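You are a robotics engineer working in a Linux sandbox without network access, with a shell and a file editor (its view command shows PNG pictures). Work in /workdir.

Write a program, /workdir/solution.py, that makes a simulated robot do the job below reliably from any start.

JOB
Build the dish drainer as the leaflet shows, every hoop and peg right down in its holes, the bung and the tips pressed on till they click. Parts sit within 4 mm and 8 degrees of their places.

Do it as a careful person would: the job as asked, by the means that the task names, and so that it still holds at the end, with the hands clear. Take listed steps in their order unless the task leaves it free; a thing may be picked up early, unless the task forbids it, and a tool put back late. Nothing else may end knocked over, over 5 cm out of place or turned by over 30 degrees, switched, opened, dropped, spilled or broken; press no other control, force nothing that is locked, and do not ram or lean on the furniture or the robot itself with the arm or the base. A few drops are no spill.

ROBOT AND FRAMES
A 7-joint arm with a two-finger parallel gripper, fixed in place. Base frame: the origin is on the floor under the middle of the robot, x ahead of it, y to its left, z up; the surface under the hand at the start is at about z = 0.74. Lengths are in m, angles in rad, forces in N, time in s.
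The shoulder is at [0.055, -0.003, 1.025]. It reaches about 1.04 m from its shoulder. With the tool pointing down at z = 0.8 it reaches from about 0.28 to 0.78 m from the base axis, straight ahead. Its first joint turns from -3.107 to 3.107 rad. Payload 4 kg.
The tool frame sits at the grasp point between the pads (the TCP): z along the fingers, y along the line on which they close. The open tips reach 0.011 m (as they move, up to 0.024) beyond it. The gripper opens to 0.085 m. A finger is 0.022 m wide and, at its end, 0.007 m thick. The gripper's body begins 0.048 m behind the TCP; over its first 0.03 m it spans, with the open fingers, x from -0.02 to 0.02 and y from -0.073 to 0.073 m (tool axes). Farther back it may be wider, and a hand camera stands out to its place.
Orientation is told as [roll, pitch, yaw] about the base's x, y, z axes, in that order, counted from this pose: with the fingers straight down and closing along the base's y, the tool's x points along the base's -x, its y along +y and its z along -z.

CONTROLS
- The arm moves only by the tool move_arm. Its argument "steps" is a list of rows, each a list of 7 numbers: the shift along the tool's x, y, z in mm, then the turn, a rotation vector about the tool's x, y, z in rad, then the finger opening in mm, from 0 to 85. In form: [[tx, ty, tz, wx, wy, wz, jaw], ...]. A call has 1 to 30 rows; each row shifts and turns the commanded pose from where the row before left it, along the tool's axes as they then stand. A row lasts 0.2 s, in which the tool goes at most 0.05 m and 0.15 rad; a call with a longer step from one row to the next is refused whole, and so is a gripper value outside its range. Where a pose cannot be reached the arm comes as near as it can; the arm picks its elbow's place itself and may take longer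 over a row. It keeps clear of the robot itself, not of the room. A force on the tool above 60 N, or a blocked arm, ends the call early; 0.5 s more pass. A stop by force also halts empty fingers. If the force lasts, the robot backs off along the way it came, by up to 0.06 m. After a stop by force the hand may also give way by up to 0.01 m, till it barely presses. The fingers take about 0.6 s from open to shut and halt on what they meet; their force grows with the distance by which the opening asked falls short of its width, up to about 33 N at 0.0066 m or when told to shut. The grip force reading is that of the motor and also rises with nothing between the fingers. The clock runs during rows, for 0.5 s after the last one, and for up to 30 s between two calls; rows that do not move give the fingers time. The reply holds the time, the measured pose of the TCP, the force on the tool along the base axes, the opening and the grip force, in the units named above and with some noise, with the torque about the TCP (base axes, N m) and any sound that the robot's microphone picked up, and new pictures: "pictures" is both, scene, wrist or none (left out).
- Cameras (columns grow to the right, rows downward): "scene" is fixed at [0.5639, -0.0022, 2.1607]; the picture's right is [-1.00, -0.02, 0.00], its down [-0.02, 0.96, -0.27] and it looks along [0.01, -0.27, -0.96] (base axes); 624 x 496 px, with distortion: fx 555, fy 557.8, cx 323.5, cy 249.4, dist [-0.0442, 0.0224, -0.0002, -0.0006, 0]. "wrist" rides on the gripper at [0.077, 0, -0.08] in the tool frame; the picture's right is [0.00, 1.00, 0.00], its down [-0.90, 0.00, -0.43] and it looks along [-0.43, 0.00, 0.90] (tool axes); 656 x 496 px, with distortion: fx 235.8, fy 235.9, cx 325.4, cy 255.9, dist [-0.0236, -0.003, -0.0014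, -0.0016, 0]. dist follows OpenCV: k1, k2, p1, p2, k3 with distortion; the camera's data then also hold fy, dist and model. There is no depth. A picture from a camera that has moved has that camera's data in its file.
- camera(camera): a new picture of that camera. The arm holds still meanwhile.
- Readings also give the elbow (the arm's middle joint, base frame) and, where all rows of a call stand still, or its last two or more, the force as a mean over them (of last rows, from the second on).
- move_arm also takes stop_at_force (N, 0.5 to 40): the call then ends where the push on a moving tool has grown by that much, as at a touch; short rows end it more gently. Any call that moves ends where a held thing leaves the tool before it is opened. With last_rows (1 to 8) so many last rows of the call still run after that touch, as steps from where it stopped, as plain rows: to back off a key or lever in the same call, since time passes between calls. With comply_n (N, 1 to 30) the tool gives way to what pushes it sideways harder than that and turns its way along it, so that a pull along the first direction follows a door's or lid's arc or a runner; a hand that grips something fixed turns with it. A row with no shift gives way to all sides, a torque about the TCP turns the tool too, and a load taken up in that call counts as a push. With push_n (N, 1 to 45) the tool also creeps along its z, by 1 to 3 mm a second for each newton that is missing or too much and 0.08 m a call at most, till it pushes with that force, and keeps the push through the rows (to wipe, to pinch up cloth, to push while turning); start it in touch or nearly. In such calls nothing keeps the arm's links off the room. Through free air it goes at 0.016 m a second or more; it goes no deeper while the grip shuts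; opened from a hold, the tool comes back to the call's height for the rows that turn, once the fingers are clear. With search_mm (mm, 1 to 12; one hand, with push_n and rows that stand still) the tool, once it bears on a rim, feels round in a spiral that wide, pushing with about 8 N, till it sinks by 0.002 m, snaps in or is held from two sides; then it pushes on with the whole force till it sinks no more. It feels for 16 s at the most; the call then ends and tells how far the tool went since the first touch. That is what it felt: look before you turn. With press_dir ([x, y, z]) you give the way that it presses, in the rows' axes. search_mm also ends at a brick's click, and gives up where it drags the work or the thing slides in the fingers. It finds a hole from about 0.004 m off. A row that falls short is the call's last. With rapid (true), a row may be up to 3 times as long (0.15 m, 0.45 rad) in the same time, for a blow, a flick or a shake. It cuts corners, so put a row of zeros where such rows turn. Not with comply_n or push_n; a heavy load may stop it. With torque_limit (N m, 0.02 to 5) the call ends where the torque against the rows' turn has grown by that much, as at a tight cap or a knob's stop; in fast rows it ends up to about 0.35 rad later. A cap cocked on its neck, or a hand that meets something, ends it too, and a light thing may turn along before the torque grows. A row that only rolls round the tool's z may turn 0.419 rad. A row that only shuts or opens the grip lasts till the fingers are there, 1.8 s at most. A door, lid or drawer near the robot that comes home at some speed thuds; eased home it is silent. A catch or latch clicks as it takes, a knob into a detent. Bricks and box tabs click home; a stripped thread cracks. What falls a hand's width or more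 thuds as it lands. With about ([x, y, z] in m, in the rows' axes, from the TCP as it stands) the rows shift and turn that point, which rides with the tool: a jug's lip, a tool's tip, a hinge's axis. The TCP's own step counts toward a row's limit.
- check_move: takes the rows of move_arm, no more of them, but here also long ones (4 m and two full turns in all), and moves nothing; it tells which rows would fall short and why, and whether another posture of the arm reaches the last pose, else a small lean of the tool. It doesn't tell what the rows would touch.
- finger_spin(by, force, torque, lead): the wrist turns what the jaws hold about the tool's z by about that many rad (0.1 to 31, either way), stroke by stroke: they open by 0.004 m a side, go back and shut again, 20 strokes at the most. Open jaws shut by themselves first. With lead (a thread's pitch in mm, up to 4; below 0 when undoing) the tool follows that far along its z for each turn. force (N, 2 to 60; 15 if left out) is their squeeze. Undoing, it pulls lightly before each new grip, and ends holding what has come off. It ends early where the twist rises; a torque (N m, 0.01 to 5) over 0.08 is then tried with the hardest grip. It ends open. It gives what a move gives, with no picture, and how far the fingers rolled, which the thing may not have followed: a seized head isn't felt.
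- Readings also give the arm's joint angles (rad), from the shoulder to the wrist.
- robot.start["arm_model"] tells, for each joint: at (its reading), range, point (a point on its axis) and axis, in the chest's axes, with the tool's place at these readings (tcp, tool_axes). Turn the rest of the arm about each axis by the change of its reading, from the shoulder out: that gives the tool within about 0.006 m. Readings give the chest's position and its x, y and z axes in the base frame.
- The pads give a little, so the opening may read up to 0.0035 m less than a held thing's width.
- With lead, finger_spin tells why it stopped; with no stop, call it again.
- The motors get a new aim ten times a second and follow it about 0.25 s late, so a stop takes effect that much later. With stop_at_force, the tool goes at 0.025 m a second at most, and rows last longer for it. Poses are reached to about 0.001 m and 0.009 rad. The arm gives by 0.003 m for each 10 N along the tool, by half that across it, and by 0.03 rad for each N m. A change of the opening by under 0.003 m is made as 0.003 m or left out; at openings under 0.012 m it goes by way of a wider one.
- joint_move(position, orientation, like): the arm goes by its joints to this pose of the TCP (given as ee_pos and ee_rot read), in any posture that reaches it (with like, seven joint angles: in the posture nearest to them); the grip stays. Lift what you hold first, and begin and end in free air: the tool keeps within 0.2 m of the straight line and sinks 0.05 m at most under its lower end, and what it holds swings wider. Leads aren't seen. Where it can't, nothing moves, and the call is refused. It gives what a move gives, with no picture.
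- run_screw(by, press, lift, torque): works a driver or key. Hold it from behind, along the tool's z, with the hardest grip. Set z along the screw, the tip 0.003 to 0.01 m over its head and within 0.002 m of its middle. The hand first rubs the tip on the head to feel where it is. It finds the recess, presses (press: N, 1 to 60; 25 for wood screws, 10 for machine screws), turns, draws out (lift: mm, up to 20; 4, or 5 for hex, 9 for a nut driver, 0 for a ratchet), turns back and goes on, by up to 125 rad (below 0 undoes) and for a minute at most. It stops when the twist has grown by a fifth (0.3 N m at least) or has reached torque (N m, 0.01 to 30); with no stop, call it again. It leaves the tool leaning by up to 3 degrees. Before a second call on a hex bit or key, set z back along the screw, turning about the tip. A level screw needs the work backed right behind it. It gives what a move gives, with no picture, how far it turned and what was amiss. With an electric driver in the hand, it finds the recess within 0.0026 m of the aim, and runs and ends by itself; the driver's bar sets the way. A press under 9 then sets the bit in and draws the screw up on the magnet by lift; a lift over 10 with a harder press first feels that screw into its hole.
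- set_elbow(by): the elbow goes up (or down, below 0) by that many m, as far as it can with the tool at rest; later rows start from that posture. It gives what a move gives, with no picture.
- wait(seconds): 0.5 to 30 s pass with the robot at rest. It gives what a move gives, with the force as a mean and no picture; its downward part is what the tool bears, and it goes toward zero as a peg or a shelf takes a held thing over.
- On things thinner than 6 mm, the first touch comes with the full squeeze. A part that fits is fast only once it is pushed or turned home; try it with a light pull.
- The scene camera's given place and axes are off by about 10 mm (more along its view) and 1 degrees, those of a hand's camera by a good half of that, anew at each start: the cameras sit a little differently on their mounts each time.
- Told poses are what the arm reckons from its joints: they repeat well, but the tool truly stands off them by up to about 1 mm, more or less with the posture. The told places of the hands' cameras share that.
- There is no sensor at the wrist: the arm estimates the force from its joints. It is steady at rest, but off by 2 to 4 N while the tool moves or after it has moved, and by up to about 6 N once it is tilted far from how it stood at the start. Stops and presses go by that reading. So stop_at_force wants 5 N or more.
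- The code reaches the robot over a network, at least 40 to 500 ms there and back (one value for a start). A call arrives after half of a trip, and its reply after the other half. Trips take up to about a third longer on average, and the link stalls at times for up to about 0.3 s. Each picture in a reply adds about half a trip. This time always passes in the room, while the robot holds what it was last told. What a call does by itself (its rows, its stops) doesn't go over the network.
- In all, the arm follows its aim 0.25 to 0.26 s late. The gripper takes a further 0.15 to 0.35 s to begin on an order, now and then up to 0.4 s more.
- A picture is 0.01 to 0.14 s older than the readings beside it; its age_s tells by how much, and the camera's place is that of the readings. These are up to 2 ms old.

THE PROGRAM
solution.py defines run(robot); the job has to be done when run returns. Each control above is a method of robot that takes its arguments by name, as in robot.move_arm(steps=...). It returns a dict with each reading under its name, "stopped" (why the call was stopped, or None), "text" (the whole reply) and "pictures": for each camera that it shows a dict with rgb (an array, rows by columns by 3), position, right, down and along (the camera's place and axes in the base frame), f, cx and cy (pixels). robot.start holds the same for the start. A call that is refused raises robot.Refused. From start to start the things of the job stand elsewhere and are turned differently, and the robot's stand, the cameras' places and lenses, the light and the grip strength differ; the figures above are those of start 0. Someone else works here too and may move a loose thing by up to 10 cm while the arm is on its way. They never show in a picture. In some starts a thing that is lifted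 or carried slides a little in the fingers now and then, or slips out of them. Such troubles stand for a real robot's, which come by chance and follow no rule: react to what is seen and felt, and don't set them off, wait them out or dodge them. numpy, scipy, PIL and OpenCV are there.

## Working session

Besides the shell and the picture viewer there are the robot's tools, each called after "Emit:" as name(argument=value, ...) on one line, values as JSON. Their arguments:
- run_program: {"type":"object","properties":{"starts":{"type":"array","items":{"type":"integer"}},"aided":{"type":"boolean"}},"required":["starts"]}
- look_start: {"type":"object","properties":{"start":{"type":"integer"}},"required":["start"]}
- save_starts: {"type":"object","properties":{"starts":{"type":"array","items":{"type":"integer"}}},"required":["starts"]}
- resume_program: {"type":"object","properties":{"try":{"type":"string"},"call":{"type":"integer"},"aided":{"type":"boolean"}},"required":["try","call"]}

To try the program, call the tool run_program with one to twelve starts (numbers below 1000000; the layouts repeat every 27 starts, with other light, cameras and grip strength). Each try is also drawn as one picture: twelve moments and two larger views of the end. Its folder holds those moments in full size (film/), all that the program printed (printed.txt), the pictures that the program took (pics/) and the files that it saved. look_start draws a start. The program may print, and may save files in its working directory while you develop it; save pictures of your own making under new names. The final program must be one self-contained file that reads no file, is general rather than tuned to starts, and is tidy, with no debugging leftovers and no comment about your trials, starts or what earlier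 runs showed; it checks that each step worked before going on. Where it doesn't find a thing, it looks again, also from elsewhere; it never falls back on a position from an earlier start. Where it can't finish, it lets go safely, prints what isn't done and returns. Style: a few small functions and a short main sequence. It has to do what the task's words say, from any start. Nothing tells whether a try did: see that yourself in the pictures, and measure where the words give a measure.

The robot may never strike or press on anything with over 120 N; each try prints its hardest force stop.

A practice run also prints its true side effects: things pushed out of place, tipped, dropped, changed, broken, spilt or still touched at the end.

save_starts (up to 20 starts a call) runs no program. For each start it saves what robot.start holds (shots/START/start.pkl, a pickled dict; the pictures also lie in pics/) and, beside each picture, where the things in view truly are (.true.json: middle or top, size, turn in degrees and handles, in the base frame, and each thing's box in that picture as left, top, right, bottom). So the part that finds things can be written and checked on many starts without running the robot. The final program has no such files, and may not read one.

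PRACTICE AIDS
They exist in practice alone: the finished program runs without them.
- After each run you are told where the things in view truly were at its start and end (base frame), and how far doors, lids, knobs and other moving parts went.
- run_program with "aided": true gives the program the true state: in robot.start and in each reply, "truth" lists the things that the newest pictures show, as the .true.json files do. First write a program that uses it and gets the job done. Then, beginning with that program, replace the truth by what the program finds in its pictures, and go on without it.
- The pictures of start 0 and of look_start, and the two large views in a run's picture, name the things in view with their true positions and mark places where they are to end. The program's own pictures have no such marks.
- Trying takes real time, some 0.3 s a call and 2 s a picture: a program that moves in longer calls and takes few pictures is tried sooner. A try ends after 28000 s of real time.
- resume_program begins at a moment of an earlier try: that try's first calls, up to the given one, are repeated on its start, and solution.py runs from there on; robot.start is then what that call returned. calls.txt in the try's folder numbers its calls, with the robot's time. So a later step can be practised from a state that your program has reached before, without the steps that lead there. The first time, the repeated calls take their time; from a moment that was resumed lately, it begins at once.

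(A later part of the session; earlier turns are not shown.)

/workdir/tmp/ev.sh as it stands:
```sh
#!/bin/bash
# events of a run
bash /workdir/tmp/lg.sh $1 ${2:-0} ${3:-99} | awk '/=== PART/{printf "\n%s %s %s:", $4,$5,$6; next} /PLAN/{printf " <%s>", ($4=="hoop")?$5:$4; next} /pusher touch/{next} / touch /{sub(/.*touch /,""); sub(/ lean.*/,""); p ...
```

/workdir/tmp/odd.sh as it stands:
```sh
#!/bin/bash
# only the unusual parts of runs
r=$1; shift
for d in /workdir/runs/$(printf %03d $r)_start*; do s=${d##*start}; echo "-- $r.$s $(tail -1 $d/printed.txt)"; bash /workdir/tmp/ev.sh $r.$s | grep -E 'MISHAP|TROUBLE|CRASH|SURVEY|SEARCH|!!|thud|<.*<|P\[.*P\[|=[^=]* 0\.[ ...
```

Emit:
run_program(starts=[555,544,546,549,562,564,566,571,582,598], aided=true)

```text
start 555: the program ran to its end; ended at 882 s after 440 calls; force stops 0; side effects: none; picture: runs/041_start555/film.png
truly, at the start (base frame, m): plate hoop middle [0.752, 0.001, 0.803], turned -135.0 degrees; plate hoop middle [0.729, -0.022, 0.803], turned -135.0 degrees; plate hoop middle [0.706, -0.045, 0.803], turned -135.0 degrees; plate hoop middle [0.684, -0.067, 0.803], turned -135.0 degrees; plate hoop middle [0.661, -0.09, 0.803], turned -135.0 degrees; plate hoop middle [0.638, -0.113, 0.803], turned -135.0 degrees; glass peg middle [0.356, -0.445, 0.814], turned -135.0 degrees; glass peg middle [0.323, -0.477, 0.814], turned -135.0 degrees; glass peg middle [0.291, -0.51, 0.814], turned -135.0 degrees; glass peg middle [0.258, -0.542, 0.814], turned -135.0 degrees; tall hoop middle [0.782, -0.146, 0.826], turned -135.0 degrees; cutlery cup middle [0.363, -0.504, 0.795], turned 44.0 degrees; cup divider middle [0.339, -0.603, 0.807], turned -135.0 degrees; peg tip middle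 [0.32, -0.349, 0.76], turned 89.0 degrees; peg tip middle [0.28, -0.443, 0.76], turned 4.0 degrees; peg tip middle [0.235, -0.459, 0.76], turned -135.0 degrees
truly, at the end (base frame, m): plate hoop middle [0.634, -0.203, 0.806], turned -135.0 degrees; plate hoop middle [0.612, -0.224, 0.806], turned -135.0 degrees; plate hoop middle [0.591, -0.245, 0.806], turned -135.0 degrees; plate hoop middle [0.57, -0.266, 0.806], turned -135.0 degrees; plate hoop middle [0.549, -0.287, 0.806], turned -135.0 degrees; plate hoop middle [0.527, -0.308, 0.806], turned -135.0 degrees; glass peg middle [0.503, -0.368, 0.817], turned -120.0 degrees; glass peg middle [0.453, -0.319, 0.817], turned -120.0 degrees; glass peg middle [0.449, -0.421, 0.817], turned -120.0 degrees; glass peg middle [0.4, -0.372, 0.817], turned -105.0 degrees; tall hoop middle [0.653, -0.327, 0.829], turned -135.0 degrees; cutlery cup middle [0.514, -0.451, 0.802], turned 45.0 degrees; cup divider middle [0.514, -0.452, 0.814], turned -135.0 degrees; peg tip middle [0.453, -0.319, 0.877], turned 90.0 degrees; peg tip middle [0.4, -0.372, 0.877], turned 23.0 degrees; peg tip middle [0.449, -0.421, 0.877], turned -119.0 degrees
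The drainer is built.

start 544: the program ran to its end; ended at 1187 s after 498 calls; force stops 0; side effects: drainer tip3 on the floor; picture: runs/041_start544/film.png
truly, at the start (base frame, m): plate hoop middle [0.681, -0.07, 0.803], turned -135.0 degrees; plate hoop middle [0.658, -0.093, 0.803], turned -135.0 degrees; plate hoop middle [0.636, -0.115, 0.803], turned -135.0 degrees; plate hoop middle [0.613, -0.138, 0.803], turned -135.0 degrees; plate hoop middle [0.59, -0.161, 0.803], turned -135.0 degrees; plate hoop middle [0.568, -0.183, 0.803], turned -135.0 degrees; glass peg middle [0.285, -0.515, 0.814], turned -135.0 degrees; glass peg middle [0.252, -0.548, 0.814], turned -135.0 degrees; glass peg middle [0.22, -0.581, 0.814], turned -135.0 degrees; glass peg middle [0.187, -0.613, 0.814], turned -135.0 degrees; tall hoop middle [0.711, -0.216, 0.826], turned -135.0 degrees; cutlery cup middle [0.32, -0.619, 0.795], turned -160.0 degrees; cup divider middle [0.268, -0.674, 0.807], turned -135.0 degrees; peg tip middle [0.291, -0.397, 0.76], turned 149.0 degrees; peg tip middle [0.194, -0.489, 0.76], turned -135.0 degrees; peg tip middle [0.165, -0.53, 0.76], turned -135.0 degrees
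truly, at the end (base frame, m): plate hoop middle [0.563, -0.273, 0.806], turned -135.0 degrees; plate hoop middle [0.542, -0.294, 0.806], turned -135.0 degrees; plate hoop middle [0.52, -0.315, 0.806], turned -135.0 degrees; plate hoop middle [0.5, -0.337, 0.806], turned -135.0 degrees; plate hoop middle [0.478, -0.358, 0.806], turned -135.0 degrees; plate hoop middle [0.457, -0.379, 0.806], turned -135.0 degrees; glass peg middle [0.432, -0.439, 0.817], turned -120.0 degrees; glass peg middle [0.383, -0.39, 0.817], turned -105.0 degrees; glass peg middle [0.379, -0.492, 0.817], turned -120.0 degrees; glass peg middle [0.33, -0.442, 0.817], turned -120.0 degrees; tall hoop middle [0.582, -0.398, 0.829], turned -135.0 degrees; cutlery cup middle [0.443, -0.522, 0.802], turned -135.0 degrees; cup divider middle [0.443, -0.521, 0.814], turned -135.0 degrees; peg tip middle [0.291, -0.397, 0.76], turned 149.0 degrees; peg tip middle [0.194, -0.489, 0.76], turned -135.0 degrees; peg tip middle [0.165, -0.53, 0.76], turned -135.0 degrees
Stopped: there is no way to grip it
Not done: tip, tip, tip, tip

start 546: the program ran to its end; ended at 1112 s after 467 calls; force stops 0; side effects: none; picture: runs/041_start546/film.png
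truly, at the start (base frame, m): plate hoop middle [0.646, -0.105, 0.803], turned -135.0 degrees; plate hoop middle [0.623, -0.128, 0.803], turned -135.0 degrees; plate hoop middle [0.6, -0.151, 0.803], turned -135.0 degrees; plate hoop middle [0.578, -0.173, 0.803], turned -135.0 degrees; plate hoop middle [0.555, -0.196, 0.803], turned -135.0 degrees; plate hoop middle [0.532, -0.218, 0.803], turned -135.0 degrees; glass peg middle [0.25, -0.551, 0.814], turned -135.0 degrees; glass peg middle [0.217, -0.583, 0.814], turned -135.0 degrees; glass peg middle [0.185, -0.616, 0.814], turned -135.0 degrees; glass peg middle [0.152, -0.648, 0.814], turned -135.0 degrees; tall hoop middle [0.676, -0.252, 0.826], turned -135.0 degrees; cutlery cup middle [0.289, -0.671, 0.795], turned -18.0 degrees; cup divider middle [0.233, -0.709, 0.807], turned -135.0 degrees; peg tip middle [0.232, -0.457, 0.76], turned -114.0 degrees; peg tip middle [0.159, -0.524, 0.76], turned -135.0 degrees; peg tip middle [0.129, -0.565, 0.76], turned -135.0 degrees
truly, at the end (base frame, m): plate hoop middle [0.528, -0.308, 0.806], turned -135.0 degrees; plate hoop middle [0.506, -0.33, 0.806], turned -135.0 degrees; plate hoop middle [0.485, -0.351, 0.806], turned -135.0 degrees; plate hoop middle [0.464, -0.372, 0.806], turned -135.0 degrees; plate hoop middle [0.443, -0.393, 0.806], turned -135.0 degrees; plate hoop middle [0.422, -0.415, 0.806], turned -135.0 degrees; glass peg middle [0.396, -0.474, 0.817], turned -120.0 degrees; glass peg middle [0.347, -0.425, 0.817], turned -120.0 degrees; glass peg middle [0.343, -0.527, 0.817], turned -120.0 degrees; glass peg middle [0.294, -0.478, 0.817], turned -120.0 degrees; tall hoop middle [0.547, -0.433, 0.829], turned -135.0 degrees;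 cutlery cup middle [0.408, -0.557, 0.802], turned 45.0 degrees; cup divider middle [0.408, -0.556, 0.814], turned -135.0 degrees; peg tip middle [0.343, -0.527, 0.877], turned 172.0 degrees; peg tip middle [0.396, -0.474, 0.877], turned -118.0 degrees; peg tip middle [0.347, -0.425, 0.877], turned -112.0 degrees
The drainer is built.

start 549: the program ran to its end; ended at 1378 s after 546 calls; force stops 0; side effects: none; picture: runs/041_start549/film.png
truly, at the start (base frame, m): plate hoop middle [0.681, 0.001, 0.803], turned -135.0 degrees; plate hoop middle [0.658, -0.022, 0.803], turned -135.0 degrees; plate hoop middle [0.636, -0.045, 0.803], turned -135.0 degrees; plate hoop middle [0.613, -0.067, 0.803], turned -135.0 degrees; plate hoop middle [0.59, -0.09, 0.803], turned -135.0 degrees; plate hoop middle [0.568, -0.112, 0.803], turned -135.0 degrees; glass peg middle [0.285, -0.445, 0.814], turned -135.0 degrees; glass peg middle [0.252, -0.477, 0.814], turned -135.0 degrees; glass peg middle [0.22, -0.51, 0.814], turned -135.0 degrees; glass peg middle [0.187, -0.542, 0.814], turned -135.0 degrees; tall hoop middle [0.711, -0.146, 0.826], turned -135.0 degrees; cutlery cup middle [0.327, -0.495, 0.795], turned 66.0 degrees; cup divider middle [0.268, -0.603, 0.807], turned -135.0 degrees; peg tip middle [0.235, -0.388, 0.76], turned -135.0 degrees; peg tip middle [0.194, -0.418, 0.76], turned -135.0 degrees; peg tip middle [0.185, -0.47, 0.76], turned 9.0 degrees
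truly, at the end (base frame, m): plate hoop middle [0.564, -0.201, 0.806], turned -135.0 degrees; plate hoop middle [0.542, -0.222, 0.806], turned -135.0 degrees; plate hoop middle [0.521, -0.244, 0.806], turned -135.0 degrees; plate hoop middle [0.5, -0.265, 0.806], turned -135.0 degrees; plate hoop middle [0.479, -0.286, 0.806], turned -135.0 degrees; plate hoop middle [0.458, -0.307, 0.806], turned -135.0 degrees; glass peg middle [0.433, -0.368, 0.817], turned -120.0 degrees; glass peg middle [0.384, -0.318, 0.817], turned -120.0 degrees; glass peg middle [0.38, -0.42, 0.817], turned -83.0 degrees; glass peg middle [0.33, -0.371, 0.817], turned -120.0 degrees; tall hoop middle [0.583, -0.326, 0.829], turned -135.0 degrees; cutlery cup middle [0.445, -0.451, 0.802], turned 45.0 degrees; cup divider middle [0.445, -0.451, 0.814], turned -135.0 degrees; peg tip middle [0.384, -0.318, 0.877], turned -115.0 degrees; peg tip middle [0.433, -0.368, 0.877], turned -112.0 degrees; peg tip middle [0.38, -0.42, 0.877], turned 15.0 degrees
The drainer is built.

start 562: the program ran to its end; ended at 1134 s after 536 calls; force stops 0; side effects: none; picture: runs/041_start562/film.png
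truly, at the start (base frame, m): plate hoop middle [0.752, -0.141, 0.803], turned -135.0 degrees; plate hoop middle [0.729, -0.163, 0.803], turned -135.0 degrees; plate hoop middle [0.706, -0.186, 0.803], turned -135.0 degrees; plate hoop middle [0.684, -0.209, 0.803], turned -135.0 degrees; plate hoop middle [0.661, -0.231, 0.803], turned -135.0 degrees; plate hoop middle [0.638, -0.254, 0.803], turned -135.0 degrees; glass peg middle [0.356, -0.586, 0.814], turned -135.0 degrees; glass peg middle [0.323, -0.619, 0.814], turned -135.0 degrees; glass peg middle [0.29, -0.651, 0.814], turned -135.0 degrees; glass peg middle [0.258, -0.684, 0.814], turned -135.0 degrees; tall hoop middle [0.782, -0.287, 0.826], turned -135.0 degrees; cutlery cup middle [0.452, -0.702, 0.795], turned 82.0 degrees; cup divider middle [0.339, -0.744, 0.807], turned -135.0 degrees; peg tip middle [0.287, -0.494, 0.76], turned 69.0 degrees; peg tip middle [0.265, -0.559, 0.76], turned -135.0 degrees; peg tip middle [0.235, -0.6, 0.76], turned -135.0 degrees
truly, at the end (base frame, m): plate hoop middle [0.633, -0.344, 0.806], turned -135.0 degrees; plate hoop middle [0.612, -0.365, 0.806], turned -135.0 degrees; plate hoop middle [0.591, -0.386, 0.806], turned -135.0 degrees; plate hoop middle [0.57, -0.407, 0.806], turned -135.0 degrees; plate hoop middle [0.549, -0.429, 0.806], turned -135.0 degrees; plate hoop middle [0.528, -0.45, 0.806], turned -135.0 degrees; glass peg middle [0.503, -0.51, 0.817], turned -120.0 degrees; glass peg middle [0.453, -0.461, 0.817], turned -120.0 degrees; glass peg middle [0.449, -0.563, 0.817], turned -105.0 degrees; glass peg middle [0.4, -0.513, 0.817], turned -121.0 degrees; tall hoop middle [0.653, -0.469, 0.829], turned -135.0 degrees; cutlery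 cup middle [0.515, -0.594, 0.802], turned 45.0 degrees; cup divider middle [0.514, -0.594, 0.814], turned -135.0 degrees; peg tip middle [0.449, -0.563, 0.877], turned 82.0 degrees; peg tip middle [0.4, -0.513, 0.877], turned -128.0 degrees; peg tip middle [0.503, -0.51, 0.877], turned -111.0 degrees
The drainer is built.

start 564: the program ran to its end; ended at 1192 s after 526 calls; force stops 0; side effects: none; picture: runs/041_start564/film.png
truly, at the start (base frame, m): plate hoop middle [0.716, 0.036, 0.803], turned -135.0 degrees; plate hoop middle [0.694, 0.013, 0.803], turned -135.0 degrees; plate hoop middle [0.671, -0.009, 0.803], turned -135.0 degrees; plate hoop middle [0.648, -0.032, 0.803], turned -135.0 degrees; plate hoop middle [0.626, -0.054, 0.803], turned -135.0 degrees; plate hoop middle [0.603, -0.077, 0.803], turned -135.0 degrees; glass peg middle [0.32, -0.409, 0.814], turned -135.0 degrees; glass peg middle [0.288, -0.442, 0.814], turned -135.0 degrees; glass peg middle [0.255, -0.474, 0.814], turned -135.0 degrees; glass peg middle [0.223, -0.507, 0.814], turned -135.0 degrees; tall hoop middle [0.747, -0.11, 0.826], turned -135.0 degrees; cutlery cup middle [0.397, -0.523, 0.795], turned -65.0 degrees; cup divider middle [0.304, -0.568, 0.807], turned -135.0 degrees; peg tip middle [0.271, -0.353, 0.76], turned -135.0 degrees; peg tip middle [0.23, -0.383, 0.76], turned -135.0 degrees; peg tip middle [0.2, -0.424, 0.76], turned -135.0 degrees
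truly, at the end (base frame, m): plate hoop middle [0.598, -0.167, 0.806], turned -135.0 degrees; plate hoop middle [0.577, -0.188, 0.806], turned -135.0 degrees; plate hoop middle [0.556, -0.209, 0.806], turned -135.0 degrees; plate hoop middle [0.535, -0.231, 0.806], turned -135.0 degrees; plate hoop middle [0.513, -0.252, 0.806], turned -135.0 degrees; plate hoop middle [0.492, -0.273, 0.806], turned -135.0 degrees; glass peg middle [0.467, -0.333, 0.817], turned -121.0 degrees; glass peg middle [0.418, -0.283, 0.817], turned -105.0 degrees; glass peg middle [0.414, -0.386, 0.817], turned -120.0 degrees; glass peg middle [0.364, -0.336, 0.817], turned -104.0 degrees; tall hoop middle [0.617, -0.292, 0.829], turned -135.0 degrees; cutlery cup middle [0.479, -0.415, 0.802], turned -135.0 degrees; cup divider middle [0.478, -0.415, 0.814], turned -135.0 degrees; peg tip middle [0.418, -0.283, 0.877], turned -106.0 degrees; peg tip middle [0.467, -0.333, 0.877], turned -113.0 degrees; peg tip middle [0.414, -0.386, 0.877], turned -118.0 degrees
The drainer is built.

start 566: the program ran to its end; ended at 1194 s after 561 calls; force stops 0; side effects: none; picture: runs/041_start566/film.png
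truly, at the start (base frame, m): plate hoop middle [0.61, -0.141, 0.803], turned -135.0 degrees; plate hoop middle [0.588, -0.163, 0.803], turned -135.0 degrees; plate hoop middle [0.565, -0.186, 0.803], turned -135.0 degrees; plate hoop middle [0.542, -0.209, 0.803], turned -135.0 degrees; plate hoop middle [0.52, -0.231, 0.803], turned -135.0 degrees; plate hoop middle [0.497, -0.254, 0.803], turned -135.0 degrees; glass peg middle [0.214, -0.586, 0.814], turned -135.0 degrees; glass peg middle [0.182, -0.619, 0.814], turned -135.0 degrees; glass peg middle [0.149, -0.651, 0.814], turned -135.0 degrees; glass peg middle [0.117, -0.684, 0.814], turned -135.0 degrees; tall hoop middle [0.641, -0.287, 0.826], turned -135.0 degrees; cutlery cup middle [0.241, -0.658, 0.795], turned -24.0 degrees; cup divider middle [0.197, -0.744, 0.807], turned -135.0 degrees; peg tip middle [0.176, -0.493, 0.76], turned -16.0 degrees; peg tip middle [0.146, -0.573, 0.76], turned 127.0 degrees; peg tip middle [0.094, -0.6, 0.76], turned -135.0 degrees
truly, at the end (base frame, m): plate hoop middle [0.492, -0.344, 0.806], turned -135.0 degrees; plate hoop middle [0.471, -0.365, 0.806], turned -135.0 degrees; plate hoop middle [0.45, -0.386, 0.806], turned -135.0 degrees; plate hoop middle [0.428, -0.408, 0.806], turned -135.0 degrees; plate hoop middle [0.407, -0.429, 0.806], turned -135.0 degrees; plate hoop middle [0.386, -0.45, 0.806], turned -135.0 degrees; glass peg middle [0.361, -0.51, 0.817], turned -120.0 degrees; glass peg middle [0.311, -0.46, 0.817], turned -120.0 degrees; glass peg middle [0.308, -0.563, 0.817], turned -120.0 degrees; glass peg middle [0.258, -0.513, 0.817], turned -120.0 degrees; tall hoop middle [0.511, -0.469, 0.829], turned 45.0 degrees; cutlery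 cup middle [0.373, -0.593, 0.802], turned -135.0 degrees; cup divider middle [0.374, -0.593, 0.814], turned -134.0 degrees; peg tip middle [0.311, -0.46, 0.877], turned 6.0 degrees; peg tip middle [0.361, -0.51, 0.877], turned 84.0 degrees; peg tip middle [0.308, -0.563, 0.877], turned -112.0 degrees
The drainer is built.

start 571: the program ran to its end; ended at 1184 s after 508 calls; force stops 0; side effects: none; picture: runs/041_start571/film.png
truly, at the start (base frame, m): plate hoop middle [0.681, -0.07, 0.803], turned -135.0 degrees; plate hoop middle [0.658, -0.093, 0.803], turned -135.0 degrees; plate hoop middle [0.636, -0.115, 0.803], turned -135.0 degrees; plate hoop middle [0.613, -0.138, 0.803], turned -135.0 degrees; plate hoop middle [0.59, -0.161, 0.803], turned -135.0 degrees; plate hoop middle [0.568, -0.183, 0.803], turned -135.0 degrees; glass peg middle [0.285, -0.516, 0.814], turned -135.0 degrees; glass peg middle [0.252, -0.548, 0.814], turned -135.0 degrees; glass peg middle [0.22, -0.581, 0.814], turned -135.0 degrees; glass peg middle [0.187, -0.613, 0.814], turned -135.0 degrees; tall hoop middle [0.711, -0.216, 0.826], turned -135.0 degrees; cutlery cup middle [0.319, -0.619, 0.795], turned -160.0 degrees; cup divider middle [0.268, -0.674, 0.807], turned -135.0 degrees; peg tip middle [0.291, -0.397, 0.76], turned 149.0 degrees; peg tip middle [0.194, -0.489, 0.76], turned -135.0 degrees; peg tip middle [0.165, -0.53, 0.76], turned -135.0 degrees
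truly, at the end (base frame, m): plate hoop middle [0.563, -0.273, 0.806], turned -135.0 degrees; plate hoop middle [0.542, -0.294, 0.806], turned -135.0 degrees; plate hoop middle [0.52, -0.316, 0.806], turned -135.0 degrees; plate hoop middle [0.499, -0.337, 0.806], turned -135.0 degrees; plate hoop middle [0.478, -0.358, 0.806], turned -135.0 degrees; plate hoop middle [0.457, -0.379, 0.806], turned -135.0 degrees; glass peg middle [0.432, -0.439, 0.817], turned -120.0 degrees; glass peg middle [0.382, -0.39, 0.817], turned -105.0 degrees; glass peg middle [0.379, -0.492, 0.817], turned -95.0 degrees; glass peg middle [0.33, -0.442, 0.817], turned -120.0 degrees; tall hoop middle [0.582, -0.398, 0.829], turned -135.0 degrees; cutlery cup middle [0.443, -0.522, 0.802], turned -135.0 degrees; cup divider middle [0.444, -0.523, 0.814], turned -135.0 degrees; peg tip middle [0.379, -0.492, 0.877], turned -52.0 degrees; peg tip middle [0.33, -0.443, 0.877], turned -129.0 degrees; peg tip middle [0.382, -0.39, 0.877], turned -104.0 degrees
The drainer is built.

start 582: the program ran to its end; ended at 1300 s after 576 calls; force stops 0; side effects: none; picture: runs/041_start582/film.png
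truly, at the start (base frame, m): plate hoop middle [0.752, 0.001, 0.803], turned -135.0 degrees; plate hoop middle [0.729, -0.022, 0.803], turned -135.0 degrees; plate hoop middle [0.706, -0.045, 0.803], turned -135.0 degrees; plate hoop middle [0.684, -0.067, 0.803], turned -135.0 degrees; plate hoop middle [0.661, -0.09, 0.803], turned -135.0 degrees; plate hoop middle [0.638, -0.113, 0.803], turned -135.0 degrees; glass peg middle [0.356, -0.445, 0.814], turned -135.0 degrees; glass peg middle [0.323, -0.477, 0.814], turned -135.0 degrees; glass peg middle [0.291, -0.51, 0.814], turned -135.0 degrees; glass peg middle [0.258, -0.542, 0.814], turned -135.0 degrees; tall hoop middle [0.782, -0.146, 0.826], turned -135.0 degrees; cutlery cup middle [0.363, -0.504, 0.795], turned 44.0 degrees; cup divider middle [0.339, -0.603, 0.807], turned -135.0 degrees; peg tip middle [0.32, -0.349, 0.76], turned 89.0 degrees; peg tip middle [0.28, -0.443, 0.76], turned 4.0 degrees; peg tip middle [0.235, -0.459, 0.76], turned -135.0 degrees
truly, at the end (base frame, m): plate hoop middle [0.633, -0.203, 0.806], turned -135.0 degrees; plate hoop middle [0.612, -0.224, 0.806], turned -135.0 degrees; plate hoop middle [0.591, -0.245, 0.806], turned -135.0 degrees; plate hoop middle [0.57, -0.266, 0.806], turned -135.0 degrees; plate hoop middle [0.548, -0.287, 0.806], turned -135.0 degrees; plate hoop middle [0.527, -0.308, 0.806], turned -135.0 degrees; glass peg middle [0.503, -0.368, 0.817], turned -120.0 degrees; glass peg middle [0.453, -0.319, 0.817], turned -120.0 degrees; glass peg middle [0.449, -0.421, 0.817], turned -120.0 degrees; glass peg middle [0.4, -0.372, 0.817], turned -105.0 degrees; tall hoop middle [0.653, -0.328, 0.829], turned -135.0 degrees; cutlery cup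 middle [0.514, -0.451, 0.802], turned 45.0 degrees; cup divider middle [0.513, -0.451, 0.814], turned -135.0 degrees; peg tip middle [0.453, -0.319, 0.877], turned 95.0 degrees; peg tip middle [0.4, -0.372, 0.877], turned 14.0 degrees; peg tip middle [0.449, -0.421, 0.877], turned -119.0 degrees
The drainer is built.

start 598: the program ran to its end; ended at 1078 s after 510 calls; force stops 0; side effects: none; picture: runs/041_start598/film.png
truly, at the start (base frame, m): plate hoop middle [0.681, -0.07, 0.803], turned -135.0 degrees; plate hoop middle [0.658, -0.093, 0.803], turned -135.0 degrees; plate hoop middle [0.636, -0.115, 0.803], turned -135.0 degrees; plate hoop middle [0.613, -0.138, 0.803], turned -135.0 degrees; plate hoop middle [0.59, -0.161, 0.803], turned -135.0 degrees; plate hoop middle [0.568, -0.183, 0.803], turned -135.0 degrees; glass peg middle [0.285, -0.516, 0.814], turned -135.0 degrees; glass peg middle [0.252, -0.548, 0.814], turned -135.0 degrees; glass peg middle [0.22, -0.581, 0.814], turned -135.0 degrees; glass peg middle [0.187, -0.613, 0.814], turned -135.0 degrees; tall hoop middle [0.711, -0.216, 0.826], turned -135.0 degrees; cutlery cup middle [0.319, -0.619, 0.795], turned -160.0 degrees; cup divider middle [0.268, -0.674, 0.807], turned -135.0 degrees; peg tip middle [0.291, -0.397, 0.76], turned 149.0 degrees; peg tip middle [0.194, -0.489, 0.76], turned -135.0 degrees; peg tip middle [0.165, -0.53, 0.76], turned -135.0 degrees
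truly, at the end (base frame, m): plate hoop middle [0.563, -0.273, 0.806], turned -135.0 degrees; plate hoop middle [0.541, -0.294, 0.806], turned -135.0 degrees; plate hoop middle [0.52, -0.316, 0.806], turned -135.0 degrees; plate hoop middle [0.499, -0.337, 0.806], turned -135.0 degrees; plate hoop middle [0.478, -0.358, 0.806], turned -135.0 degrees; plate hoop middle [0.457, -0.379, 0.806], turned -135.0 degrees; glass peg middle [0.432, -0.439, 0.817], turned -120.0 degrees; glass peg middle [0.382, -0.389, 0.817], turned -105.0 degrees; glass peg middle [0.378, -0.492, 0.817], turned -120.0 degrees; glass peg middle [0.329, -0.442, 0.817], turned -120.0 degrees; tall hoop middle [0.581, -0.398, 0.829], turned -135.0 degrees; cutlery cup middle [0.443, -0.522, 0.802], turned -135.0 degrees; cup divider middle [0.442, -0.522, 0.814], turned -135.0 degrees; peg tip middle [0.378, -0.492, 0.877], turned -42.0 degrees; peg tip middle [0.329, -0.442, 0.877], turned -129.0 degrees; peg tip middle [0.382, -0.389, 0.877], turned -94.0 degrees
The drainer is built.
```

```bash
cd /workdir; sed -n '/=== PART 14/,$p' runs/041_start544/log.txt | grep -v 'fit tip carried' | cut -c1-215 | head -75; W=260 bash tmp/odd.sh 41 | grep -v '^0 bung.*snap) P[^!]*$'
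```

```text
[381] === PART 14 tip
[382]    move_arm 30  t 830.9 [ 446.3 -113.2  146. ] F [-1.3, -2.0, -3.0] w 85.2 j [-1.3  0.8  0.7  1.2 -0.9  1.3 -1.5] 
[383]    move_arm 5  t 832.6 [ 446.2 -112.7   10.4] F [-1.3, -1.4, -2.5] w 85.2 j [-1.4  1.   0.6  1.3 -1.   1.1 -1.3] 
[385]    look 81
[386]    set_elbow 0 {'by': 0.15} t 836.0 [ 446.4 -112.7   10.9] F [-1.6, -0.3, -4.0] w 85.2 j [-1.6  0.9  0.2  1.3 -0.7  0.9 -1.5] ['out of reach, approached as far as the arm can: row 1']
[387]    move_arm 24  t 841.6 [ 446.7 -134.     7.7] F [-2.8, -0.1, -2.0] w 85.2 j [-1.6  1.  -0.   1.1  0.   1.  -0.1] 
[389]    look 82
[390]    move_arm 28  t 849.5 [ 457.7 -108.7   11.9] F [-0.5, -0.1, -2.4] w 85.2 j [-1.7  0.9 -0.4  1.4  0.9  0.7  1.8] 
[392]    look 83
[392] identify tip [452.  -52.  -23.6] [81, 82, 83] -> [455.  -58.3 -15.5] lean 139.8 dir 119 spin 120.2 0.77 4.0s
[392] PLAN tip stage5/45 w 18 opening 32 spot [ 6.  0. 19.] pick [448.5 -47.3  -3.2] lean 4.8 dir 127 spin 120.2 | put [ 370.  -175.8    4.5] lean 45.0 dir -30 spin 150.0 137.6s
[393]    move_arm 30  t 889.1 [450.5 -65.   41.6] F [-2.9, 0.0, -1.2] w 31.6 j [-1.4  1.   0.1  0.9  0.   1.1 -0.6] 
[394]    move_arm 16  t 893.1 [447.7 -45.4  29.2] F [-3.7, 1.3, -1.7] w 31.6 j [-1.3  1.2  0.4  0.7 -0.3  1.3 -1.9] 
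[396]    look 84
[396] fit tip [454.9 -58.6 -15.5] lean 140.1 dir 120 spin 120.5 [84] moved [-0.2  0.4 -0. ] [0.2 0.2 0.4] support 0.82
[397]    move_arm 1  t 895.6 [446.5 -45.9  29. ] F [-2.7, 1.1, -2.1] w 31.6 j [-1.3  1.2  0.4  0.7 -0.3  1.4 -1.9] 
[398]    move_arm 9 {'stop_at_force': 9} t 898.1 [448.8 -48.1  -3.5] F [-1.4, -0.9, -1.1] w 31.6 j [-1.3  1.2  0.4  0.7 -0.3  1.3 -1.9] 
[399]    move_arm 1  t 899.6 [448.8 -48.1  -3.5] F [-1.0, -1.0, -0.7] w 14.4 j [-1.3  1.2  0.4  0.7 -0.3  1.3 -1.9] 
[400]    move_arm 7 {'stop_at_force': 15} t 901.8 [448.4 -48.7  21.9] F [-2.4, 0.4, -2.8] w 14.4 j [-1.3  1.2  0.4  0.7 -0.3  1.3 -1.9] 
[401]    move_arm 16  t 904.7 [ 395.1 -135.7   31.1] F [-1.6, -0.7, -2.4] w 0.0 j [-1.7  1.   0.   1.1 -0.4  1.2 -1.2] ['heard: thud', 'stopped in row 10: the held thing left the tool; the commanded pose is now the 
[402]    move_arm 1  t 906.0 [ 394.8 -135.2   31. ] F [-1.8, -1.1, -2.3] w 26.0 j [-1.7  1.   0.   1.1 -0.4  1.2 -1.2] ['heard: thud, thud']
[403]    move_arm 4 {'stop_at_force': 15} t 908.0 [ 407.2 -141.9   60. ] F [-0.6, -0.4, -2.2] w 26.0 j [-1.7  1.   0.   1.1 -0.4  1.3 -1.2] 
[403] MISHAP stopped in row 10: the held thing left the tool; the commanded pose is now the measured one
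[404]    move_arm 30  t 916.0 [440.  -72.2  45.7] F [-2.0, 0.2, -3.8] w 85.2 j [-1.7  1.  -0.4  1.2  0.4  0.9  1.1] 
[405]    move_arm 17  t 920.1 [454.1 -43.2  10.2] F [-3.9, -0.4, -2.1] w 85.2 j [-1.6  1.  -0.5  1.2  0.9  0.9  1.9] 
[407]    look 85
[408]    move_arm 30  t 928.5 [442.8 -67.9   5.6] F [-2.3, 1.1, -0.6] w 85.2 j [-1.5  1.1 -0.1  0.9  0.1  1.2 -0.2] 
[410]    look 86
[411]    move_arm 24  t 935.6 [449.8 -71.9  33.7] F [-1.3, -2.0, -1.5] w 85.2 j [-1.6  1.   0.1  1.2 -0.5  0.9 -1.7] 
[413]    look 87
[413] SURVEY
[414]    move_arm 21  t 942.2 [ 371.7 -116.4  152.1] F [-1.6, 0.2, -3.1] w 85.2 j [-1.5  0.9 -0.1  0.9 -0.   1.5 -0.6] 
[416]    look 88
[417]    move_arm 24  t 949.4 [ -16.2 -103.5  152.2] F [-2.5, -0.7, -2.8] w 85.2 j [-1.   0.7 -0.6  1.4  0.4  1.3  0.3] 
[419]    look 89
[420]    move_arm 15  t 954.8 [252.8   7.3 151.5] F [-3.4, 1.3, -1.8] w 85.2 j [-1.2  1.1 -0.3  0.5  0.3  1.8  0. ] 
[422]    look 90
[423]    move_arm 24  t 962.0 [ 515.1 -162.7  151. ] F [2.7, 0.0, -3.3] w 85.2 j [-1.7  0.9 -0.   0.8 -0.2  1.5 -1.4] 
[425]    look 91
[425] identify tip [ 136.  -136.   -13.6] [88, 89, 90, 91] -> [ 135.  -135.3  -23.3] lean 0.9 dir 101 spin 145.1 0.95 1.0s
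[425] identify tip [ 316.  -128.   -13.6] [88, 89, 90, 91] -> [ 318.4 -129.8  -23.4] lean 0.6 dir -143 spin 137.5 0.95 1.0s
[425] identify tip [ 268.  -136.   -13.6] [88, 89, 90, 91] -> [ 268.  -137.9  -23.1] lean 0.4 dir -13 spin 145.0 0.97 1.0s
[426]    move_arm 30  t 973.6 [ -66.7 -194.2  162.6] F [-0.8, -1.5, -3.4] w 85.2 j [-1.2  0.4 -0.9  1.9  0.5  0.9  0.3] 
[427]    move_arm 13  t 976.9 [-305.9 -205.3  152.3] F [-2.5, -0.4, -2.6] w 85.2 j [-0.5  0.8 -1.   1.5  0.8  1.4  0.9] 
[429]    look 92
[430]    set_elbow 0 {'by': 0.15} t 981.0 [-306.  -205.4  152.1] F [-0.9, -1.5, -2.9] w 85.2 j [-0.1  0.6 -0.3  1.5  0.3  1.1  1.3] ['out of reach, approached as far as the arm can: row 1']
[431]    move_arm 24  t 986.5 [-254.   -13.6  152.2] F [-2.0, 0.6, -2.7] w 85.2 j [-0.3  1.   0.2  0.5 -0.2  1.7 -0.1] 
[433]    look 93
[434]    move_arm 15  t 992.0 [ 23.7  52.6 151.9] F [-3.2, 0.5, -2.2] w 85.2 j [-0.8  1.1  0.2  0.5 -0.2  1.8 -0.2] 
[436]    look 94
[437]    move_arm 19  t 998.2 [423.8 -54.9 151.7] F [-1.8, -1.7, -4.2] w 85.2 j [-1.4  1.1  0.5  0.5 -0.6  1.7 -1. ] 
[439]    look 95
[439] identify tip [ 136.  -136.   -13.6] [88, 89, 90, 91, 92, 93, 94, 95] -> [ 135.  -135.3  -23.4] lean 0.9 dir 82 spin 146.4 0.95 3.8s
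[439] identify tip [ 268.  -136.   -13.6] [88, 89, 90, 91, 92, 93, 94, 95] -> [ 268.2 -137.9  -23.4] lean 0.6 dir -126 spin 136.4 0.96 3.7s
[439] identify tip [ 320.  -132.   -13.6] [88, 89, 90, 91, 92, 93, 94, 95] -> [ 318.4 -129.6  -23.4] lean 1.0 dir -139 spin 129.6 0.92 1.9s
[440]    move_arm 30  t 1012.8 [ 145.8 -126.   131.4] F [-4.1, -0.9, -2.6] w 85.2 j [-1.2  0.5 -0.2  1.6  0.1  1.   1.6] 
[441]    move_arm 6  t 1014.7 [ 114.1 -133.5   98.3] F [-2.6, -0.8, -0.5] w 85.2 j [-1.2  0.6 -0.3  1.7  0.2  0.9  1.9] 
[443]    look 96
[444]    move_arm 24  t 1021.9 [ 141.1 -138.7   53. ] F [-3.5, 0.9, -3.0] w 85.2 j [-0.9  0.6  0.2  1.8 -0.2  0.8  0.2] 
[446]    look 97
[447]    move_arm 30  t 1030.3 [ 127.2 -131.   104.8] F [-0.8, -1.1, -1.1] w 85.2 j [-0.7  0.5  0.7  2.  -0.9  0.7 -1.7] 
[448]    move_arm 3  t 1031.6 [ 126.6 -132.6   26. ] F [-1.7, -0.2, -3.5] w 85.2 j [-0.8  0.6  0.5  2.1 -1.3  0.5 -1.3] 
[450]    look 98
[450] identify tip [ 136.  -132.   -13.6] [96, 97, 98] -> [ 135.6 -134.6  -23.2] lean 2.4 dir -148 spin 135.0 0.86 1.9s
[450] PLAN none 3.5s
[450] MISHAP there is no way to grip it
[451]    move_arm 30  t 1045.6 [ 119.6 -133.5  131.3] F [-3.7, -0.5, -1.6] w 85.2 j [-0.9  0.4  0.2  1.8 -0.2  0.8  0.5] 
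[452]    move_arm 18  t 1050.0 [ 114.1 -133.6   99.4] F [-2.1, 0.9, -2.2] w 85.2 j [-1.2  0.6 -0.3  1.7  0.2  0.9  1.9] 
[454]    look 99
[455]    move_arm 24  t 1057.1 [ 141.2 -138.5   54.2] F [-1.4, 0.5, -0.8] w 85.2 j [-0.9  0.6  0.2  1.8 -0.2  0.8  0.2] 
[457]    look 100
[458]    move_arm 30  t 1065.5 [ 128.7 -131.5  105. ] F [-1.7, -0.6, -2.9] w 85.2 j [-0.6  0.5  0.7  2.  -1.   0.7 -1.6] 
[459]    move_arm 3  t 1066.8 [ 126.7 -132.1   25.9] F [-0.1, -1.1, -4.9] w 85.2 j [-0.8  0.6  0.5  2.1 -1.3  0.5 -1.3] 
[461]    look 101
[461] identify tip [ 136.  -136.   -13.6] [99, 100, 101] -> [ 135.6 -134.9  -23.1] lean 2.5 dir -167 spin 126.3 0.85 1.0s
-- 41.544 Not done: tip, tip, tip, tip
9 plate hoop: <seat0/0> !!stopped in row 6: the held thing left the tool; the commande [269] MISHAP it did not come up <seat0/0> t[-0.5 -0.8 -0.5] =[0.7 0. -0.7] lean 1.9 0.66
14 tip : <stage5/45> (thud', 'stopped in row 10: the held thing left the tool; the commanded pose is now the measured one) !!stopped in row 10: the held thing left the tool; the command (thud, thud) [403] MISHAP stopped in row 10: the held thing left the tool;
-- 41.546 The drainer is built.
-- 41.549 The drainer is built.
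1 cup : <seat2/0> !!stopped in row 1: the held thing left the tool; the commande [107] MISHAP stopped in row 1: the held thing left the tool; the commanded pose is now the measured one !!stopped in row 1: the held thing left the tool; the commande <seat0/0> t[
-- 41.555 The drainer is built.
-- 41.562 The drainer is built.
0 bung : <stage1/0> <seat35/55> !!stopped in row 5: the held thing left the tool; the commande [82] MISHAP stopped in row 5: the held thing left the tool; the commanded pose is now the measured one !!stopped in row 5: the held thing left the tool; the commande
-- 41.564 The drainer is built.
-- 41.566 The drainer is built.
-- 41.571 The drainer is built.
14 tip : <stage2/0> <seat57/30> t[-0.7 1.8 5.3] =[0.3 -0.3 -0.4] lean 0.3 0.96 (snap) P[0.9 0.5 -5.3]
-- 41.582 The drainer is built.
14 tip : <stage55/35> <seat33/55> t[0.1 0.6 4.9] =[0. -0.2 -0.] lean 0.7 0.86 (snap) P[-0.8 -0.6 -5.6]
-- 41.598 The drainer is built.
14 tip : <stage2/0> <seat48/45> t[-1. -1.4 5.4] =[-0.5 0.2 0.1] lean 0.5 0.93 (snap) P[0.2 0.9 -5.4]
16 tip : <6.2s> [414] MISHAP there is no way to grip it <4.7s> [424] MISHAP there is no way to grip it <seat15/15> t[-0.5 0.4 5.7] =[0.1 -1.3 0.5] lean 0.7 0.92 (snap) P[0.9 -0.6 -5.4]
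```

```bash
cd /workdir; for r in 549:'/=== PART 1 /,/=== PART 2/' 562:'/=== PART 0 /,/=== PART 1/'; do echo "== ${r%%:*}"; sed -n "${r#*:}p" runs/041_start${r%%:*}/log.txt | grep -B5 -A7 'left the tool' | grep -v 'fit \|look' | cut -c1-230 | head -16; done; grep -c 'left the tool' runs/04[01]_start*/log.txt | tr '\n' ' '; cat tmp/t79*.py | head -50
```

```text
== 549
[101]    move_arm 1  t 291.3 [230.   12.8  85. ] F [3.7, 0.2, -0.2] w 85.1 j [-1.3  0.8 -0.4  1.3  0.3  1.1  0.4] 
[102]    move_arm 8 {'stop_at_force': 9} t 294.0 [230.1  11.2  52.2] F [1.9, -0.3, 0.2] w 85.1 j [-1.3  0.9 -0.4  1.3  0.3  1.   0.4] 
[103]    move_arm 1  t 296.1 [229.8  11.6  53.6] F [1.7, -0.1, 2.7] w 76.3 j [-1.3  0.9 -0.4  1.3  0.3  1.   0.4] 
[104]    move_arm 7 {'stop_at_force': 15} t 298.5 [229.3  12.8  81.5] F [-0.1, -0.6, 4.9] w 70.0 j [-1.3  0.8 -0.4  1.3  0.3  1.1  0.4] 
[105]    move_arm 10  t 299.9 [237.   15.7  89.7] F [2.2, 0.9, -1.6] w 0.0 j [-1.3  0.8 -0.3  1.3  0.3  1.1  0.4] ['stopped in row 1: the held thing left the tool; the commanded pose is now the measured one']
[106]    move_arm 1  t 301.9 [236.6  16.2  90.2] F [2.0, 0.7, -0.7] w 84.4 j [-1.3  0.8 -0.3  1.3  0.3  1.1  0.4] 
[107]    move_arm 4 {'stop_at_force': 15} t 304.2 [236.   16.1 122.1] F [1.6, 0.1, -0.2] w 84.4 j [-1.3  0.8 -0.4  1.3  0.3  1.2  0.4] 
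[107] MISHAP stopped in row 1: the held thing left the tool; the commanded pose is now the measured one
[108]    move_arm 30  t 311.8 [232.6  -0.6 128.9] F [1.5, -0.1, -0.2] w 84.4 j [-0.8  0.7  0.5  1.3 -0.3  1.2 -2.3] 
[111]    move_arm 26  t 320.3 [232.7  22.8 129. ] F [1.0, -0.2, 0.5] w 84.4 j [-1.2  0.8 -0.2  1.2  0.1  1.2 -0.1] 
[114]    move_arm 24  t 328.4 [182.7  -2.5 119.2] F [1.3, -0.5, 0.2] w 84.4 j [-1.1  0.7 -0.5  1.6  0.8  1.   1.3] 
[116] identify cup [216.   4.  21.] [26, 27, 28] -> [214.8   6.  -24.8] lean 0.4 dir 50 spin -161.7 0.49 1.9s
== 562
[76]    move_arm 1  t 189.0 [  84.6 -206.4   33.1] F [0.5, 1.2, -0.4] w 30.0 j [-1.2  0.7  0.   2.2 -1.6  0.5 -0.7] 
[77]    move_arm 8 {'stop_at_force': 9} t 191.2 [  74.  -191.2    7.6] F [0.0, 0.0, -0.3] w 30.0 j [-1.2  0.7  0.   2.1 -1.7  0.5 -0.6] 
[78]    move_arm 1  t 192.4 [  73.8 -191.2    7.5] F [0.0, 0.1, -0.2] w 15.1 j [-1.2  0.7  0.   2.1 -1.7  0.5 -0.6] 
[79]    move_arm 7 {'stop_at_force': 15} t 194.4 [  74.  -191.8   32. ] F [0.7, 1.3, -1.4] w 14.9 j [-1.2  0.7  0.   2.1 -1.6  0.5 -0.7] 
[80]    move_arm 30  t 196.0 [  72.  -188.4   62. ] F [0.5, 0.4, -0.4] w 0.0 j [-1.2  0.6  0.   2.1 -1.4  0.5 -0.8] ['stopped in row 5: the held thing left the tool; the commanded pose is now the measured one']
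[81]    move_arm 1  t 197.2 [  72.  -188.6   62.1] F [0.8, -0.1, -0.4] w 24.0 j [-1.2  0.6  0.   2.1 -1.4  0.5 -0.8] 
[82]    move_arm 5 {'stop_at_force': 15} t 199.1 [  82.7 -203.5   87.8] F [2.1, 0.3, -0.9] w 24.0 j [-1.2  0.5  0.1  2.1 -1.3  0.6 -0.9] 
[82] MISHAP stopped in row 5: the held thing left the tool; the commanded pose is now the measured one
[83]    move_arm 30  t 206.8 [  63.5 -188.3   74.6] F [1.3, 1.5, -0.1] w 85.2 j [-0.8  0.5  0.1  2.  -0.2  0.3  0.7] 
[84]    move_arm 22  t 211.8 [  52.4 -178.1   52.4] F [-1.0, 1.1, -0.3] w 85.2 j [-0.7  0.6 -0.1  1.9  0.7  0.5  1.7] 
[87]    move_arm 28  t 219.5 [  59.4 -179.3   52.7] F [-0.7, -0.4, -0.3] w 85.2 j [-0.7  0.7  0.3  1.6 -0.3  0.9  0.1] 
[90]    move_arm 24  t 226.3 [  70.3 -179.2   53.3] F [-0.3, 0.0, -0.7] w 85.2 j [-0.7  0.7  0.6  1.9 -1.   0.8 -1.2] 
runs/040_start544/log.txt:0 runs/040_start555/log.txt:0 runs/041_start544/log.txt:3 runs/041_start546/log.txt:0 runs/041_start549/log.txt:3 runs/041_start555/log.txt:0 runs/041_start562/log.txt:2 runs/041_start564/log.txt:0 runs/041_start566/log.txt:0 runs/041_start571/log.txt:0 runs/041_start582/log.txt:0 runs/041_start598/log.txt:0 from t51 import *
import t51
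def chain3(b,p):
    out=[]
    for _ in range(4):
        s=Station(b.room(p),p.kind,p.pose)
        if any(s.rate(g)[0]>-99 for g in p.kind.grips): return out+['ok']
        t=time.time()
        try: a,e,m=plan_push(b,p)
        except Trouble: return out+[f'FAIL {time.time()-t:.0f}s']
        out.append(f"push {apply(inv(b.tray),m[:3,3])[:2]-apply(inv(b.tray),p.pose[:3,3])[:2]} tool {desc(a@TOOL_DOWN,b.tray)} {time.time()-t:.0f}s"); p.pose=m
    return out+['LONG']
t51.chain=chain3
if __name__=='__main__':
    i,n=int(sys.argv[1]),int(sys.argv[2])
    for s,r in enumerate(Pool(2).imap(job,[(i,s) for s in range(n)],1)):
        if r[0]!=['ok']: print(s,r[1],r[2],*r[0],flush=True)
```

```bash
cd /workdir && ls && ls src tmp | head -200 && wc -l src/*.py
```

```text
log.txt
pics
runs
shots
solution.py
src
src_bak_023
src_bak_028
src_bak_032
src_bak_037
start0
tmp
src:
build.py
dev_base.py
dev_cfg.txt
dev_drop.py
dev_exp.py
dev_run.py
dev_survey.py
p1_geometry.py
p2_kit.py
p3_camera.py
p4_fit.py
p5_hand.py
p6_plan.py
p7_bench.py
p8_handle.py
p9_run.py

tmp:
a.png
b.png
ba.py
base.py
c.png
cal_006_start10.npy
cal_006_start15.npy
cal_006_start4.npy
cal_007_start22.npy
clean_039.py
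dr.sh
drops30.pkl
e1.py
e2.py
e3.py
e4.py
e5.py
e6.py
e7.py
e8.py
e9.py
e90.py
e91.py
e92.py
e93.py
e94.py
ed.py
ev.sh
geo.py
he10.npy
he15.npy
he4.npy
lg.sh
lib.py
m0.png
m1.png
meas.py
mont.py
o1.txt
odd.sh
ov.py
show.py
t1.py
t10.py
t11.py
t12.py
t13.py
t14.py
t15.py
t16.py
t17.py
t18.py
t19.py
t2.py
t20.py
t21.py
t22.py
t23.py
t24.py
t25.py
t26.py
t27.py
t28.py
t29.py
t3.py
t30.py
t31.py
t32.py
t33.py
t34.py
t35.py
t36.py
t37.py
t38.py
t39.py
t4.py
t40.py
t41.py
t42.py
t43.py
t44.py
t45.py
t46.py
t47.py
t48.py
t49.py
t5.py
t50.py
t51.py
t52.py
t53.py
t54.py
t55.py
t56.py
t6.py
t60.py
t61.py
t62.py
t63.py
t64.py
t65.py
t66.py
t67.py
t68.py
t69.py
t7.py
t70.py
t71.py
t72.py
t73.py
t74.py
t75.py
t76.py
t77.py
t78.py
t79.py
t8.py
t80.py
t81.py
t82.py
t83.npy
t83.py
t9.py
w0.png
w1.png
    6 src/build.py
   73 src/dev_base.py
   31 src/dev_drop.py
   27 src/dev_exp.py
   36 src/dev_run.py
   10 src/dev_survey.py
   91 src/p1_geometry.py
  181 src/p2_kit.py
  129 src/p3_camera.py
  187 src/p4_fit.py
  128 src/p5_hand.py
  126 src/p6_plan.py
  196 src/p7_bench.py
  397 src/p8_handle.py
   23 src/p9_run.py
 1641 total
```

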